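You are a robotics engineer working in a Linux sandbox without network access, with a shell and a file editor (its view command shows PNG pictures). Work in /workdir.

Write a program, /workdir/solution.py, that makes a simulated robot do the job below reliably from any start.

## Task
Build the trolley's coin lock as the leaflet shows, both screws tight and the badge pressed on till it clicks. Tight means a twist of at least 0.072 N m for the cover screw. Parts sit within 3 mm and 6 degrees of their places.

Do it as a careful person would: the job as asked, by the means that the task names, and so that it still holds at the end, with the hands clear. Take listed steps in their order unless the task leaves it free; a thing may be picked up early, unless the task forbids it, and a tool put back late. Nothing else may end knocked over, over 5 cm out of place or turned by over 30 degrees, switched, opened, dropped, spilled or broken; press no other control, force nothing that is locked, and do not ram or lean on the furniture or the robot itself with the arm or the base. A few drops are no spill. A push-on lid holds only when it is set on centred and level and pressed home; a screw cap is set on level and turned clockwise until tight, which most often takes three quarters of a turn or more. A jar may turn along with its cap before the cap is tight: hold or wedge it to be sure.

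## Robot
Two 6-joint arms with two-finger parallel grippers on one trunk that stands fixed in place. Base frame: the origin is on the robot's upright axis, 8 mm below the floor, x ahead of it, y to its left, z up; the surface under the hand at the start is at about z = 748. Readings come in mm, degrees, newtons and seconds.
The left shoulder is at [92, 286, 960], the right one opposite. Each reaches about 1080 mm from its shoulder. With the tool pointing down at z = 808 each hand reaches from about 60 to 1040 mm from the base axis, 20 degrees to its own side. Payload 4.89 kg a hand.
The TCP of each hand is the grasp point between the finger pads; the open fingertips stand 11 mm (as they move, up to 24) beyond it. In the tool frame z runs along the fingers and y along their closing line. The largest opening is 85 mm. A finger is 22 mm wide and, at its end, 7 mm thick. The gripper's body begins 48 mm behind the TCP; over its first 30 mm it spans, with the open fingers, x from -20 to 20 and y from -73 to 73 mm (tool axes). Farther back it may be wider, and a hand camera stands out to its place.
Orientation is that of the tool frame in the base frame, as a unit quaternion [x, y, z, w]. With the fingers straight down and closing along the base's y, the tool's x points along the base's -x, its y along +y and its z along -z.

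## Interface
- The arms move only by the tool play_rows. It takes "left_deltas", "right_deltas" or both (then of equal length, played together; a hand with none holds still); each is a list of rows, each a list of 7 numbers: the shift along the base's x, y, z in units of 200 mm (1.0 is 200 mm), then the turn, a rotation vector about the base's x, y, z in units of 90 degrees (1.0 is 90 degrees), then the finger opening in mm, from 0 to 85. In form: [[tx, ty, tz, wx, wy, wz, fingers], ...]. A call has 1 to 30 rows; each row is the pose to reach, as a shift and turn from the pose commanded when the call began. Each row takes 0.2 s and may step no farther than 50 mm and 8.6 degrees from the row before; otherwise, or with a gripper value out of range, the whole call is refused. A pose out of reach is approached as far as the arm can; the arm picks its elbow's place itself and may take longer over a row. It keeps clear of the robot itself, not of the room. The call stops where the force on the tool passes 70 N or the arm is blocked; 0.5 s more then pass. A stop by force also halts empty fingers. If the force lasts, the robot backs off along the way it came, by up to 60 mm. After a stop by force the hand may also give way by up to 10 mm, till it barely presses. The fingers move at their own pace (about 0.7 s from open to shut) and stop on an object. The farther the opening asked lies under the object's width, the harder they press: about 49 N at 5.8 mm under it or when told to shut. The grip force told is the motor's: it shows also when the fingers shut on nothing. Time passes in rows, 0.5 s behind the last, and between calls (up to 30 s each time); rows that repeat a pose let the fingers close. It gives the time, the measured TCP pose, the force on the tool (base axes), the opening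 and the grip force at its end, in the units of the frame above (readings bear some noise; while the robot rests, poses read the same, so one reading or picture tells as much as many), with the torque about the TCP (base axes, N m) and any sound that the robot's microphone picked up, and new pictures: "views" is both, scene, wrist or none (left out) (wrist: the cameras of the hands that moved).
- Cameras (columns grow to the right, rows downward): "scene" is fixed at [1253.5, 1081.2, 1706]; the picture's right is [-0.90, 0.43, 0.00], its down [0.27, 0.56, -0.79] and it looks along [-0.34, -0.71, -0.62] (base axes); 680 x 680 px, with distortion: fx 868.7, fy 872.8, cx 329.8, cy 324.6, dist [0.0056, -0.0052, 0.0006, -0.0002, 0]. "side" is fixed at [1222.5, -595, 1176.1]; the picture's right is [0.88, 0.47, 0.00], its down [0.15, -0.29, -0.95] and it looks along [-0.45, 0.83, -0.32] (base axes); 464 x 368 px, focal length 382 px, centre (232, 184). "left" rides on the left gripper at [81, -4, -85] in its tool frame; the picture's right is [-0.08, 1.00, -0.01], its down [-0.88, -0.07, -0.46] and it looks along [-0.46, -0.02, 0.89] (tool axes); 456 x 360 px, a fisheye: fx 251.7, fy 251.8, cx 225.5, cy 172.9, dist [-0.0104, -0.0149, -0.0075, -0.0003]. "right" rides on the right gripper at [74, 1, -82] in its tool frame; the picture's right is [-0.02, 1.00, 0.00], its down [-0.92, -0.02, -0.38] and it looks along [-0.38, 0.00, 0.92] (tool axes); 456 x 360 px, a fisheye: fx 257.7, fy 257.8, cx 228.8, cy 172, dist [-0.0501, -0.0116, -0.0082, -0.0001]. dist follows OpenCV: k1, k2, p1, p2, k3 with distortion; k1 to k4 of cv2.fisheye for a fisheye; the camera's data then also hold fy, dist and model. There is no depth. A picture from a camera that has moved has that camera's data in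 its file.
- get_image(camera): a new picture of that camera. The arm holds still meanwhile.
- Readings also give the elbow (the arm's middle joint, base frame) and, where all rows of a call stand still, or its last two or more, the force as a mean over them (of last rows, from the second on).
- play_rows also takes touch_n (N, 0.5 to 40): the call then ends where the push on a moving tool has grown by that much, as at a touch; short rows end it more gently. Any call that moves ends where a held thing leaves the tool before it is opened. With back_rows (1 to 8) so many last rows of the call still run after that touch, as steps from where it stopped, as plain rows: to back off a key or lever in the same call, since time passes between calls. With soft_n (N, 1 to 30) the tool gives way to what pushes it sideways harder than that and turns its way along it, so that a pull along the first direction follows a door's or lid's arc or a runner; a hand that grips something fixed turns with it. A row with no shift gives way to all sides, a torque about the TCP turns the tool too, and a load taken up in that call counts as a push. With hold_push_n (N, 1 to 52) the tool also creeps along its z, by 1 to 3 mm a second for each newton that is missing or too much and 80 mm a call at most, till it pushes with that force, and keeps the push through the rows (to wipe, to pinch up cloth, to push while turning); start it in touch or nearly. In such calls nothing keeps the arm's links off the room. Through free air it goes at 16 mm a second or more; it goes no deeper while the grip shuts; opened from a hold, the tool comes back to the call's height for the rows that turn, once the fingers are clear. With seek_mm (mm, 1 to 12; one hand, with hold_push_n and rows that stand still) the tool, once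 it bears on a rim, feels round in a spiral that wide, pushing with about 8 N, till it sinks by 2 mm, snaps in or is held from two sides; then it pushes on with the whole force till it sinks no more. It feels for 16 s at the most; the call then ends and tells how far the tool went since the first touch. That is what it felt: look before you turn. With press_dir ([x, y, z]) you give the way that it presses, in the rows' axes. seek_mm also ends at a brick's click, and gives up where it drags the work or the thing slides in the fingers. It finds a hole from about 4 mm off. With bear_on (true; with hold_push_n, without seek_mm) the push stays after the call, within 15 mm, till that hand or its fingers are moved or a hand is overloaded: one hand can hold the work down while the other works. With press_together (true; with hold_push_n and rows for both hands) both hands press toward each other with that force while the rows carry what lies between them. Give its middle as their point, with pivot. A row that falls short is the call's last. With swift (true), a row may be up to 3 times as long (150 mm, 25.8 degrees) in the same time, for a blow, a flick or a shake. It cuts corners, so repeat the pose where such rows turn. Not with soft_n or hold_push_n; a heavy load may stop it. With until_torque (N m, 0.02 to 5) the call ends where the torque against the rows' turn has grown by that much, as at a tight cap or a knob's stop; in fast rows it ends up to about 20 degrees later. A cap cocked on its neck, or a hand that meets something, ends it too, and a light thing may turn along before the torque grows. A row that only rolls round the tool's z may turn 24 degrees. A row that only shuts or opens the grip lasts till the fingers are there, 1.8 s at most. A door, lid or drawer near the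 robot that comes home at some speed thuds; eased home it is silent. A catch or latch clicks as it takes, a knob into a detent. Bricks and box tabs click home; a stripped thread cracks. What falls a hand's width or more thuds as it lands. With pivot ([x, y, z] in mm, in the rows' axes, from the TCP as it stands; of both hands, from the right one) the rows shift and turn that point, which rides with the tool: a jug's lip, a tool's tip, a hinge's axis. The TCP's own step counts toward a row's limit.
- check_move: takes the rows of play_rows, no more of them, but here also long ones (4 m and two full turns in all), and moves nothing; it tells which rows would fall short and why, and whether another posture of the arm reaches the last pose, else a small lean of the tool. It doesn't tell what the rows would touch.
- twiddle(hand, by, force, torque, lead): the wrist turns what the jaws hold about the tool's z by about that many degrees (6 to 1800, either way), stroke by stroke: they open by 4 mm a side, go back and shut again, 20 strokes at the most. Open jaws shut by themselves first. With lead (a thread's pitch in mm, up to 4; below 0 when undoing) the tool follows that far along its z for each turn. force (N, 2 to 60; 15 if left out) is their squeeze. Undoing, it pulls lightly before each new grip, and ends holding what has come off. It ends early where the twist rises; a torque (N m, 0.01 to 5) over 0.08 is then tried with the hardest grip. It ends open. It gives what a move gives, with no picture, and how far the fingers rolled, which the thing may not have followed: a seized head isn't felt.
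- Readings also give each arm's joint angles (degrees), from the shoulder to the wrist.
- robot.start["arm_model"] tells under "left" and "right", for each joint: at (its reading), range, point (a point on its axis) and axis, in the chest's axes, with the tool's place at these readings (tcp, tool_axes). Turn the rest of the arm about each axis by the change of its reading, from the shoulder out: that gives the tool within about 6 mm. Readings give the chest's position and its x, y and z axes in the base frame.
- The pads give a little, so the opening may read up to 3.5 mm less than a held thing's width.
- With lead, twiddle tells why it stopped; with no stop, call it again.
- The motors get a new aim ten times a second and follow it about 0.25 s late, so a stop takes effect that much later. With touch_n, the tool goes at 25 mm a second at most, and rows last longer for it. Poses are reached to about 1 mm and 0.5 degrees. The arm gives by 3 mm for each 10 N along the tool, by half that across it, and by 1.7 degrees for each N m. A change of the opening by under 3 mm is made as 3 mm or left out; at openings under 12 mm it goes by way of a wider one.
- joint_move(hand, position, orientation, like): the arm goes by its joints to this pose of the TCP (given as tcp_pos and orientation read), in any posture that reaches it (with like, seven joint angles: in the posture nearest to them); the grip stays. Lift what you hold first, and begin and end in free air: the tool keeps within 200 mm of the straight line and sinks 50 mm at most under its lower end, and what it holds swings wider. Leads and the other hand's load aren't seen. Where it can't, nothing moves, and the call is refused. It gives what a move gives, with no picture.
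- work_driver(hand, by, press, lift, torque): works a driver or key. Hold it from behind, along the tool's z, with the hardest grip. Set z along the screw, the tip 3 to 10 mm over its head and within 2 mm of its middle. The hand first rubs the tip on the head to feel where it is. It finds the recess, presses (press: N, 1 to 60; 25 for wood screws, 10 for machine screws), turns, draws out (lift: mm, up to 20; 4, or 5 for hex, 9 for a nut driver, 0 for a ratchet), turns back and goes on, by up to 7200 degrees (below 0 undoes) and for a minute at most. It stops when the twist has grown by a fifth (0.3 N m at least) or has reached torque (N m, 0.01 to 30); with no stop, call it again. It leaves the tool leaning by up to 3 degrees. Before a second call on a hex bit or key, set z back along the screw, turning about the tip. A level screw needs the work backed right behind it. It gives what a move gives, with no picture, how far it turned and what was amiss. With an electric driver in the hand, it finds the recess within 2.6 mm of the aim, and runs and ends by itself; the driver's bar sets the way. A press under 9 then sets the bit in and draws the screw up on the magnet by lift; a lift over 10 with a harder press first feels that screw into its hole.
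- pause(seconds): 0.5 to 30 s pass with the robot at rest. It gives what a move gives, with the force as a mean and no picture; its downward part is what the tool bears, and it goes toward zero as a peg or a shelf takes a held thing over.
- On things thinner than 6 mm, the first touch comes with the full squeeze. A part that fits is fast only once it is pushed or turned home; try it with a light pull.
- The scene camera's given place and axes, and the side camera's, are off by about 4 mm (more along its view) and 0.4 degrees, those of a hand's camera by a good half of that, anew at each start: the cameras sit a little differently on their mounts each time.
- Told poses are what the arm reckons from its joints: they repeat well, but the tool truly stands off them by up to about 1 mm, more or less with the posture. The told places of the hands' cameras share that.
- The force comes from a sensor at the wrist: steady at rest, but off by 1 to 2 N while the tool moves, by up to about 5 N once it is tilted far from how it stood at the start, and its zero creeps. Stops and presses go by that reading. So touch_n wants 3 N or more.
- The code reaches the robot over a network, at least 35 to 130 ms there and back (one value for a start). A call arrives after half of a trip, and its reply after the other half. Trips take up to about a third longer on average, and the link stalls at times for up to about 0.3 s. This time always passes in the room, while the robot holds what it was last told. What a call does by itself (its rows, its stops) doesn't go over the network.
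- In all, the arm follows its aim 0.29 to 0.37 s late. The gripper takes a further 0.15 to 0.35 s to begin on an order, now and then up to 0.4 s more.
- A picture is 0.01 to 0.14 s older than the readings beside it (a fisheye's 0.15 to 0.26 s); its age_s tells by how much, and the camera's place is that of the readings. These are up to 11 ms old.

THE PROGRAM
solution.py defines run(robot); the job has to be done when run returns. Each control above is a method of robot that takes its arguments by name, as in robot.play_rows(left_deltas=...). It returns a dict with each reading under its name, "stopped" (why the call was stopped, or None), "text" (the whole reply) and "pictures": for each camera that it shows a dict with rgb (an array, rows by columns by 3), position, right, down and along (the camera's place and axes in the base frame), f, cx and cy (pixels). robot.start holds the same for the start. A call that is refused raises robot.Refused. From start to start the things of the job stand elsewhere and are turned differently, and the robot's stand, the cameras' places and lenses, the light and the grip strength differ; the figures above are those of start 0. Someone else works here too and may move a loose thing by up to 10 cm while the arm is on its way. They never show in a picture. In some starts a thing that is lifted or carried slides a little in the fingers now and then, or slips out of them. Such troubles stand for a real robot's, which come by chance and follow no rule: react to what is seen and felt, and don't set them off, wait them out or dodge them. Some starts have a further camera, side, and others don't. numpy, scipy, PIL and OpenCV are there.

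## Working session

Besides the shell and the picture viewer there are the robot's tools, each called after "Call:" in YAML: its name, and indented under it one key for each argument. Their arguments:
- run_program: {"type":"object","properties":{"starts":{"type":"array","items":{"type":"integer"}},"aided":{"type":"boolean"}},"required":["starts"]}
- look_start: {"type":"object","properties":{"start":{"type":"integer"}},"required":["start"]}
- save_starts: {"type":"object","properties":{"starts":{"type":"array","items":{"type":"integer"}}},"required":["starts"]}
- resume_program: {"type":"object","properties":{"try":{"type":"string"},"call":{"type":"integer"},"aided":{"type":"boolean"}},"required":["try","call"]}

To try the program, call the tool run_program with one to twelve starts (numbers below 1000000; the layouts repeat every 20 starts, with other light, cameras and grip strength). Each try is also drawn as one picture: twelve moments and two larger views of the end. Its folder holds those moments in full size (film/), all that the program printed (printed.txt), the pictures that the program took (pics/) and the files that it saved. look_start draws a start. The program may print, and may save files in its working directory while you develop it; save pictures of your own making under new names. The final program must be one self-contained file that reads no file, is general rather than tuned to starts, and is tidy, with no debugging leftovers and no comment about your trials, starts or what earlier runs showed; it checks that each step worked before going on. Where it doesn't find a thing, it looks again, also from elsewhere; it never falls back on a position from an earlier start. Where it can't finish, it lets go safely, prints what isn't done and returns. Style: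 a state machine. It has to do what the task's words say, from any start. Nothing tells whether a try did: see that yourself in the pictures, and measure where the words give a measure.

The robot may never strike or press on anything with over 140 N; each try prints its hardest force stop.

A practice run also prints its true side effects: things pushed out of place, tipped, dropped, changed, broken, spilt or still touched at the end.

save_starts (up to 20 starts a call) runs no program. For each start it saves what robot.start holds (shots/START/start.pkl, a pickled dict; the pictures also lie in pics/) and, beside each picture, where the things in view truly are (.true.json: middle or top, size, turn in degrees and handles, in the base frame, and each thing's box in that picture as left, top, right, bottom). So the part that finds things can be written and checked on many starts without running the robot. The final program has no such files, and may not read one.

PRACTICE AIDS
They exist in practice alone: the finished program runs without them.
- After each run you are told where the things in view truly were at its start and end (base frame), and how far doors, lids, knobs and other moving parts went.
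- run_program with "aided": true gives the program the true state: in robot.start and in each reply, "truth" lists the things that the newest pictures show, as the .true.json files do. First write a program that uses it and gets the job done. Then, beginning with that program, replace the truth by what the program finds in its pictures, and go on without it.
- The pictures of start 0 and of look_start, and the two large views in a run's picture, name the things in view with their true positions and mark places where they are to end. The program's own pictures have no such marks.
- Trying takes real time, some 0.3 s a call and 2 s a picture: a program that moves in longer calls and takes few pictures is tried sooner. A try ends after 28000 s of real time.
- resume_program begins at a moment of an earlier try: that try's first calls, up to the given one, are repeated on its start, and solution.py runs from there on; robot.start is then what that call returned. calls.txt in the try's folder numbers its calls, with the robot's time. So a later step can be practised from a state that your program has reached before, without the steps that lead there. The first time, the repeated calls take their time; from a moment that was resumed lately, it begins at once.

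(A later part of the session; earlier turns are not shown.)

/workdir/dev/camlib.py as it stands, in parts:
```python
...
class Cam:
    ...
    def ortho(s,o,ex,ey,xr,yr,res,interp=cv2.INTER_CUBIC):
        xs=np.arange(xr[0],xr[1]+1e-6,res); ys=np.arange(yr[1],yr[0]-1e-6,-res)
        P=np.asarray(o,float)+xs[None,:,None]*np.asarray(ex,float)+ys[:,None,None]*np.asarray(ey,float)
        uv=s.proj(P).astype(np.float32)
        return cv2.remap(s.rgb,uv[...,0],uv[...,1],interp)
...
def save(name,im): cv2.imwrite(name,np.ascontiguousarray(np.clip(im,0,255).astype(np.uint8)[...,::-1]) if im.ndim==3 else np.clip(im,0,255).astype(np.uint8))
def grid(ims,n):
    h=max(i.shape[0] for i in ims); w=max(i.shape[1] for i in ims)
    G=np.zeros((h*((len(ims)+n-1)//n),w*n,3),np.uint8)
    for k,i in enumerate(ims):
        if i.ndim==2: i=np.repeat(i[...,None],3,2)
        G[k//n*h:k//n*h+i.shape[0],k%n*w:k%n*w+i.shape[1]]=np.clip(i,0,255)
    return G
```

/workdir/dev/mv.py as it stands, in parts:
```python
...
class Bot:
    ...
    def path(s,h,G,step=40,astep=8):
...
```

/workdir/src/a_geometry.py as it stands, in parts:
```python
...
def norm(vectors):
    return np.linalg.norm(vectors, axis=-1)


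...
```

View /workdir/tmp/v.png

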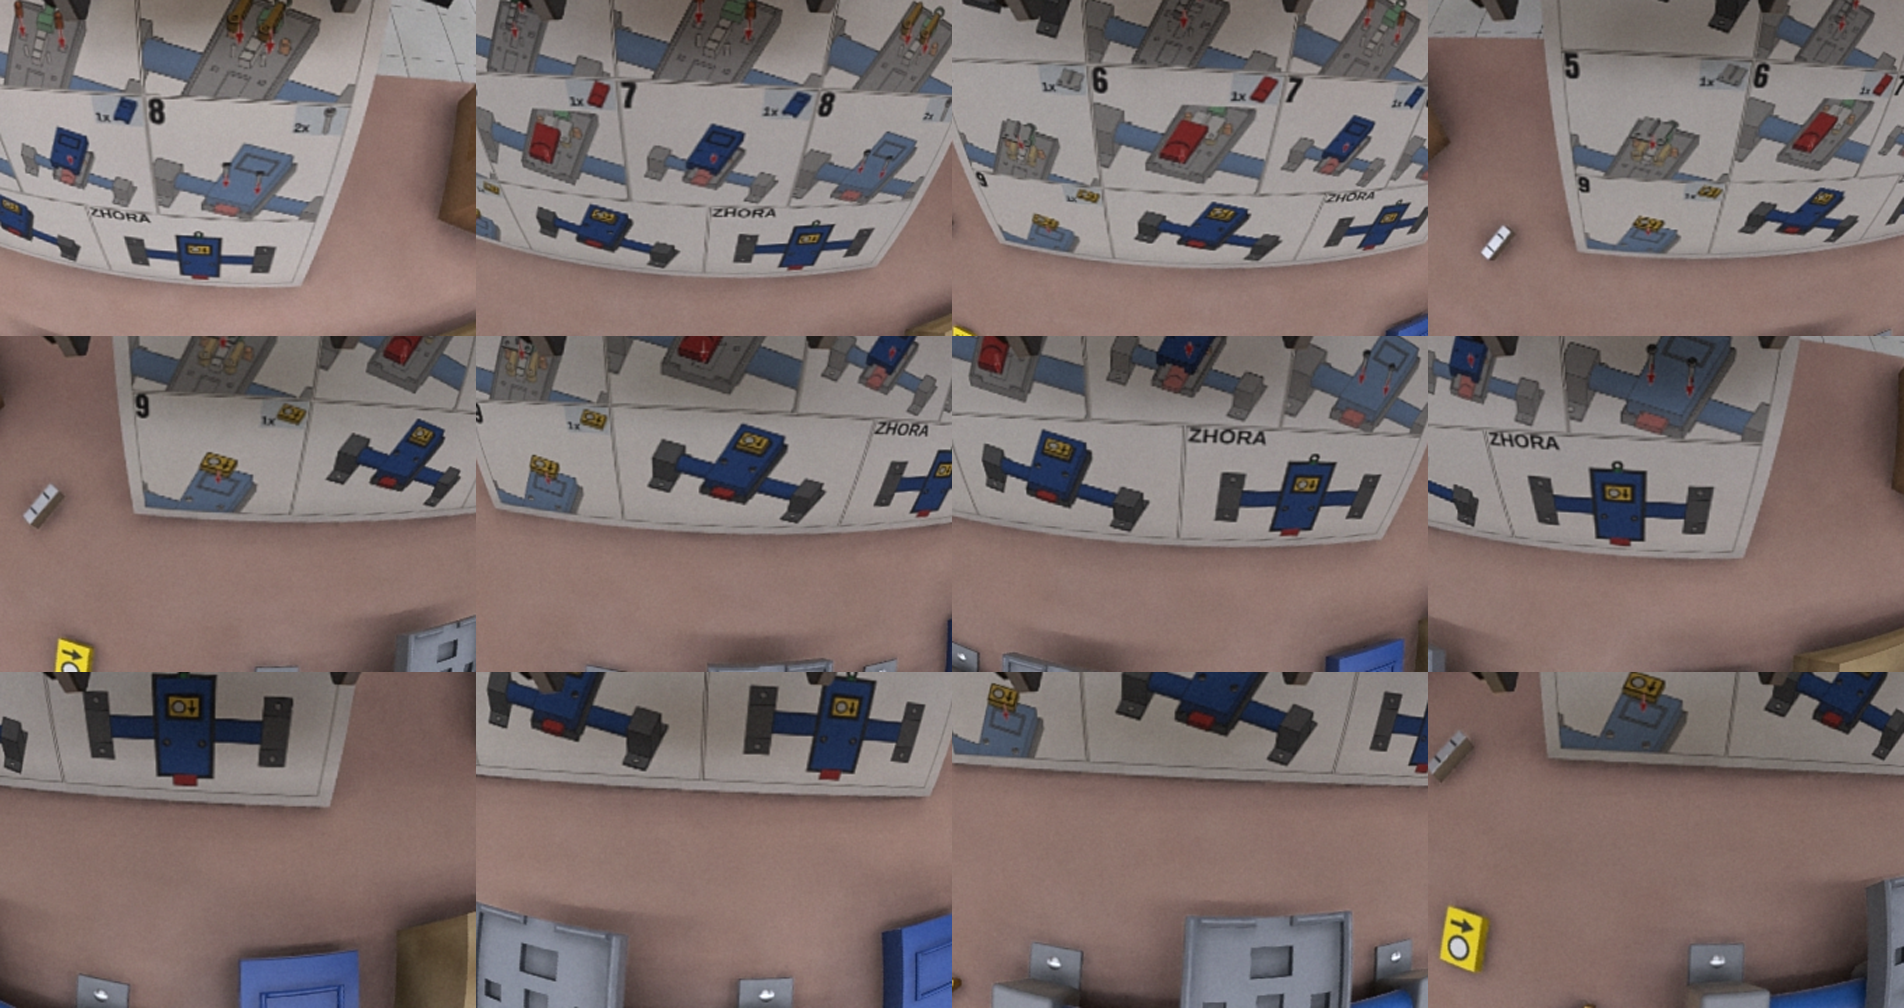

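```bash
cd /workdir && cat >> dev/camlib.py <<'E'
def closeup(c,P,half,px=300):
    P=np.asarray(P,float); a=P-c.pos; a/=np.linalg.norm(a)
    ex=np.cross(c.R[:,1],a); ex/=np.linalg.norm(ex); ey=np.cross(a,ex)
    return c.ortho(P,-ex,ey,(-half,half),(-half,half),2*half/(px-1))
E
cat > tmp/a.py <<'E'
import sys; sys.path.insert(0,'dev')
from camlib import *
L=pickle.load(open('runs/005_start25/log.pkl','rb'))
ims=[]
for P,half,idx in [([990,-271,750],32,(3,5,6,7,9)),([771,-88,750],28,(10,11,12,14,15)),([662,-147,752],28,(17,18,19,20,20)),([850,59,750],28,(34,35,36,37,37)),([827,471,752],28,(62,63,64,65,66))]:
    for i in idx: ims.append(closeup(Cam(L[i]['pic']),P,half))
save('tmp/v.png',grid(ims,5))
E
python3 tmp/a.py
```

```text
(no output)
```

View /workdir/tmp/v.png

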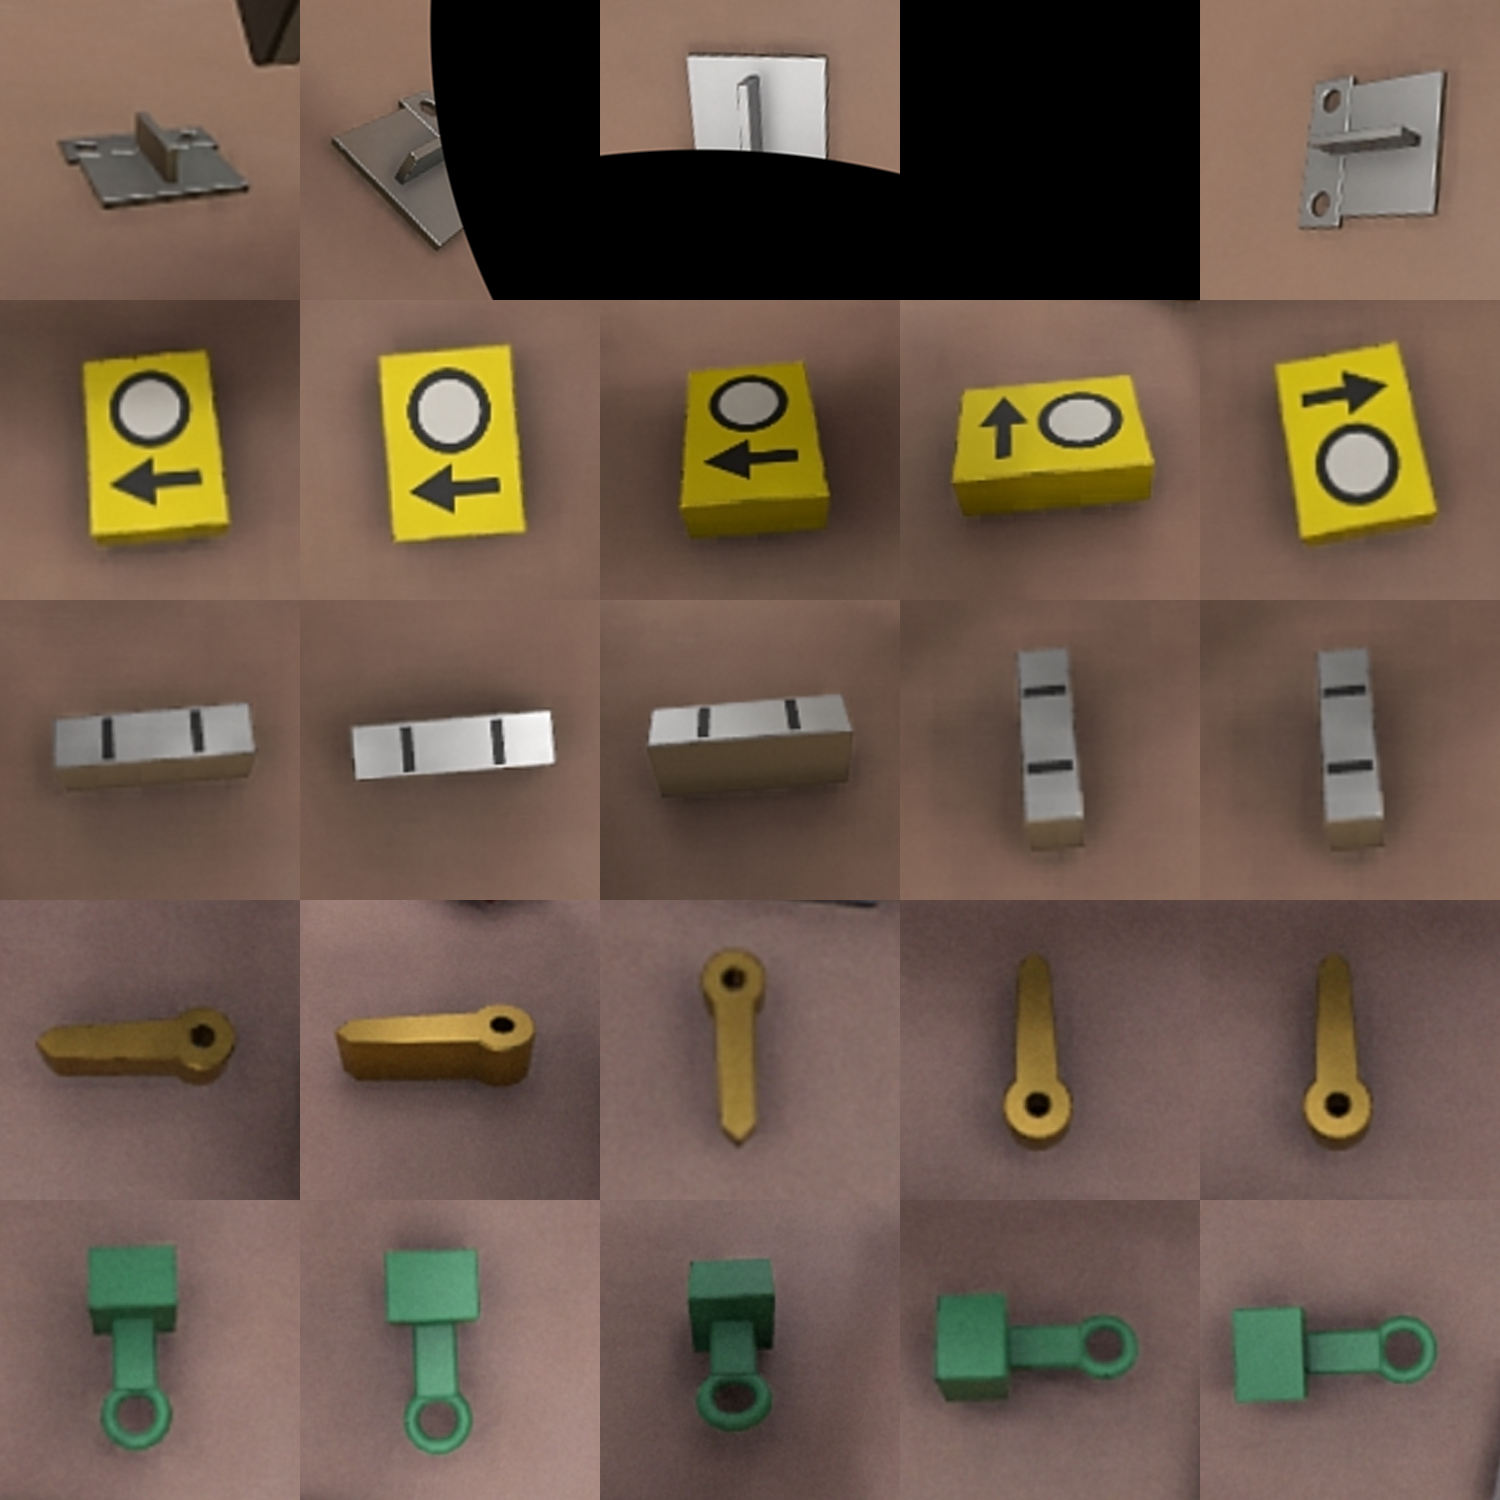

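```bash
cd /workdir && cat > tmp/a.py <<'E'
import sys; sys.path.insert(0,'dev')
from camlib import *
L=pickle.load(open('runs/005_start25/log.pkl','rb'))
ims=[]
for P,half,idx in [([871,-27,752],42,(38,39)),([718,354,759],70,(69,70,71,74)),([845,303,765],45,(54,55)),([830,392,756],45,(58,60)),([668,461,960],60,(75,76,78)),([668,461,850],90,(80,)),([665,490,820],130,(77,79))]:
    for i in idx: ims.append(closeup(Cam(L[i]['pic']),P,half,380))
save('tmp/v.png',grid(ims,4))
E
python3 tmp/a.py
```

```text
(no output)
```

View /workdir/tmp/v.png

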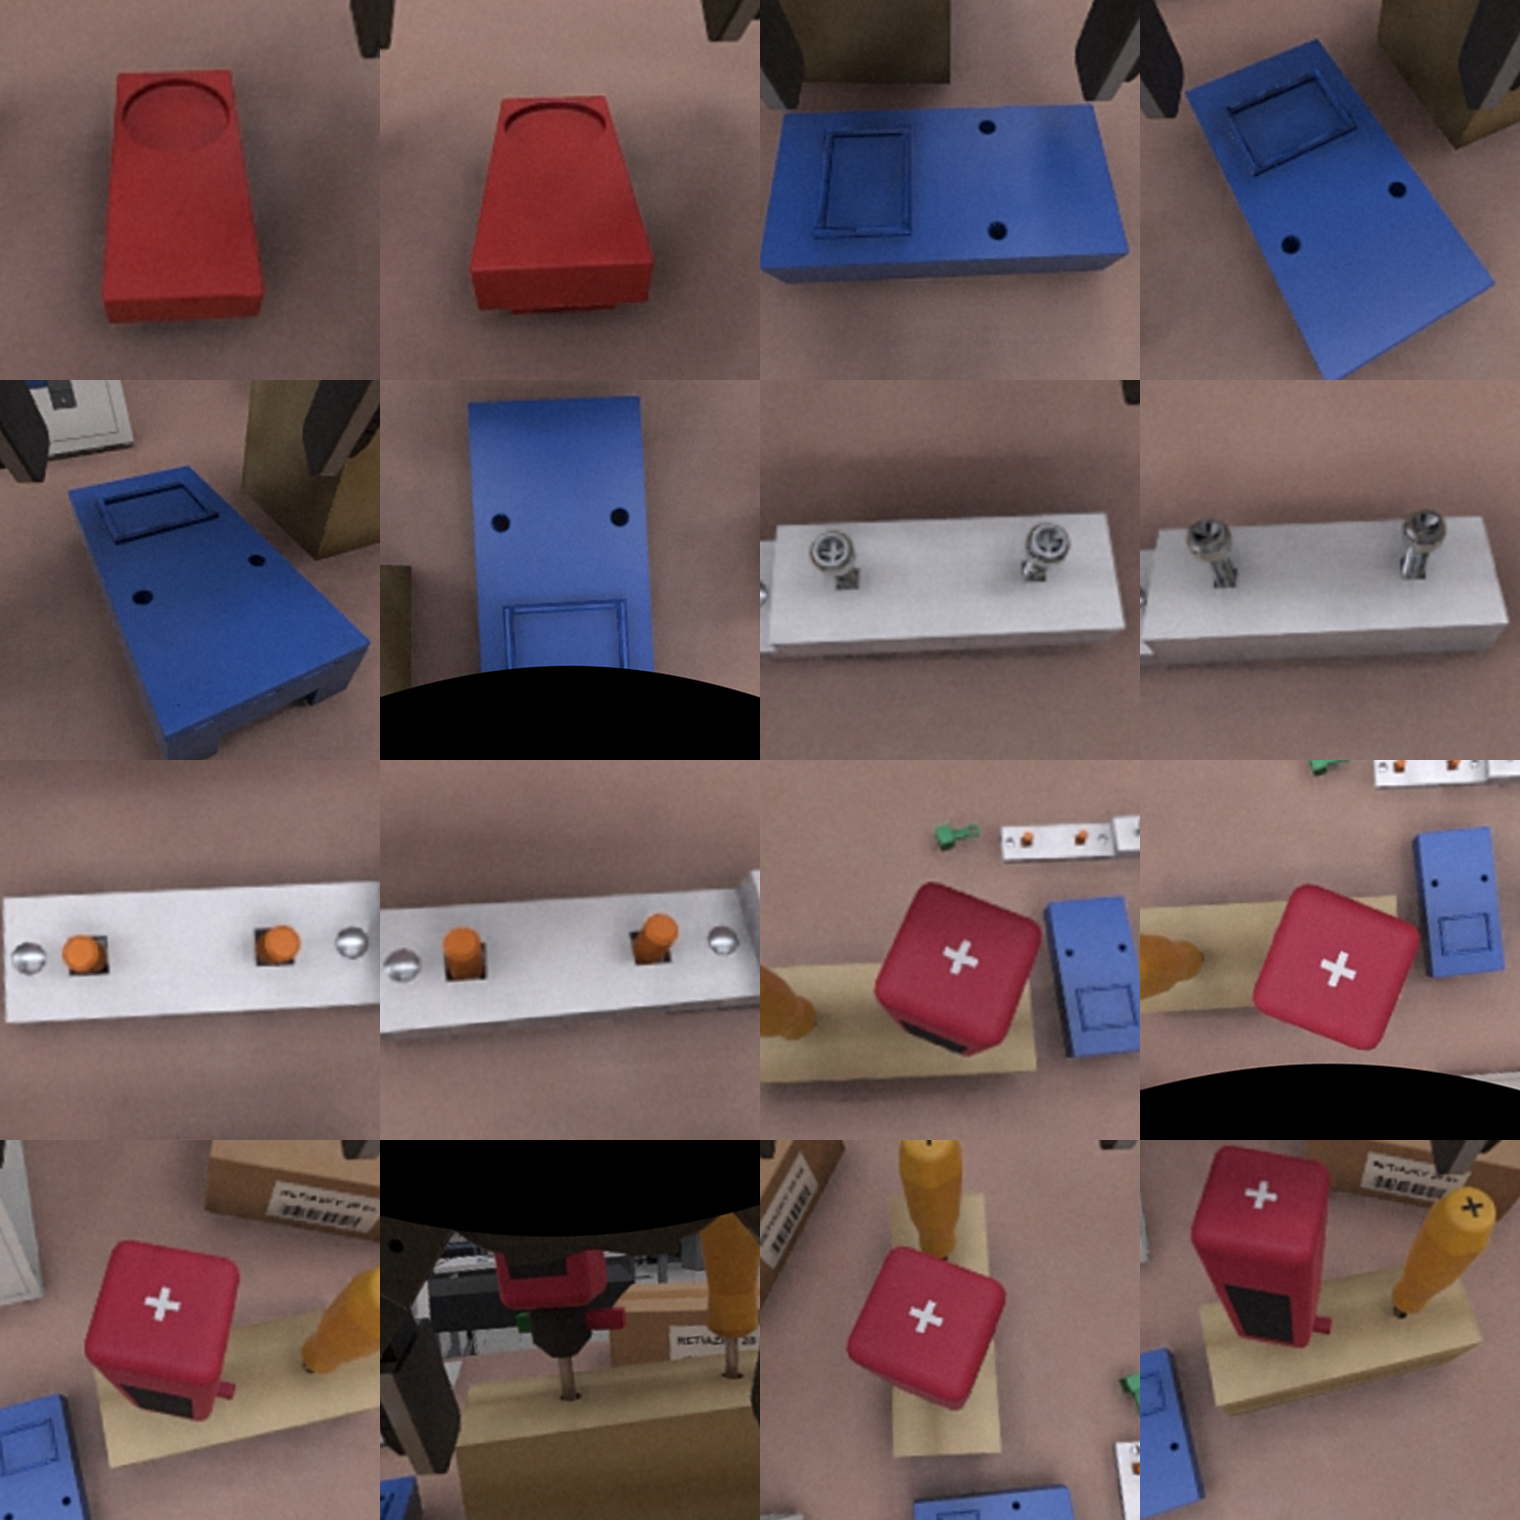

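```bash
cd /workdir && cat >> dev/camlib.py <<'E'
def gridded(c,o,yaw,xr,yr,res,step=10):
    a=np.radians(yaw); ex=[np.cos(a),np.sin(a),0]; ey=[-np.sin(a),np.cos(a),0]
    im=c.ortho(o,ex,ey,xr,yr,res).copy()
    for x in np.arange(np.ceil(xr[0]/step)*step,xr[1],step):
        u=int(round((x-xr[0])/res)); cv2.putText(im,f'{x:.0f}',(u-8,12),0,0.4,(255,255,0),1)
        for y in np.arange(np.ceil(yr[0]/step)*step,yr[1],step):
            v=int(round((yr[1]-y)/res)); cv2.drawMarker(im,(u,v),(255,255,0),0,5,1); cv2.putText(im,f'{y:.0f}',(2,v+4),0,0.4,(255,255,0),1)
    return im
E
cat > tmp/a.py <<'E'
import sys; sys.path.insert(0,'dev')
from camlib import *
L=pickle.load(open('runs/005_start25/log.pkl','rb'))
ims=[np.clip(gridded(Cam(L[i]['pic']),[748,141,802],9,(-80,80),(-48,48),0.17)*1.3,0,255) for i in (23,24,27,29)]
save('tmp/v.png',grid(ims,2))
E
python3 tmp/a.py
```

```text
(no output)
```

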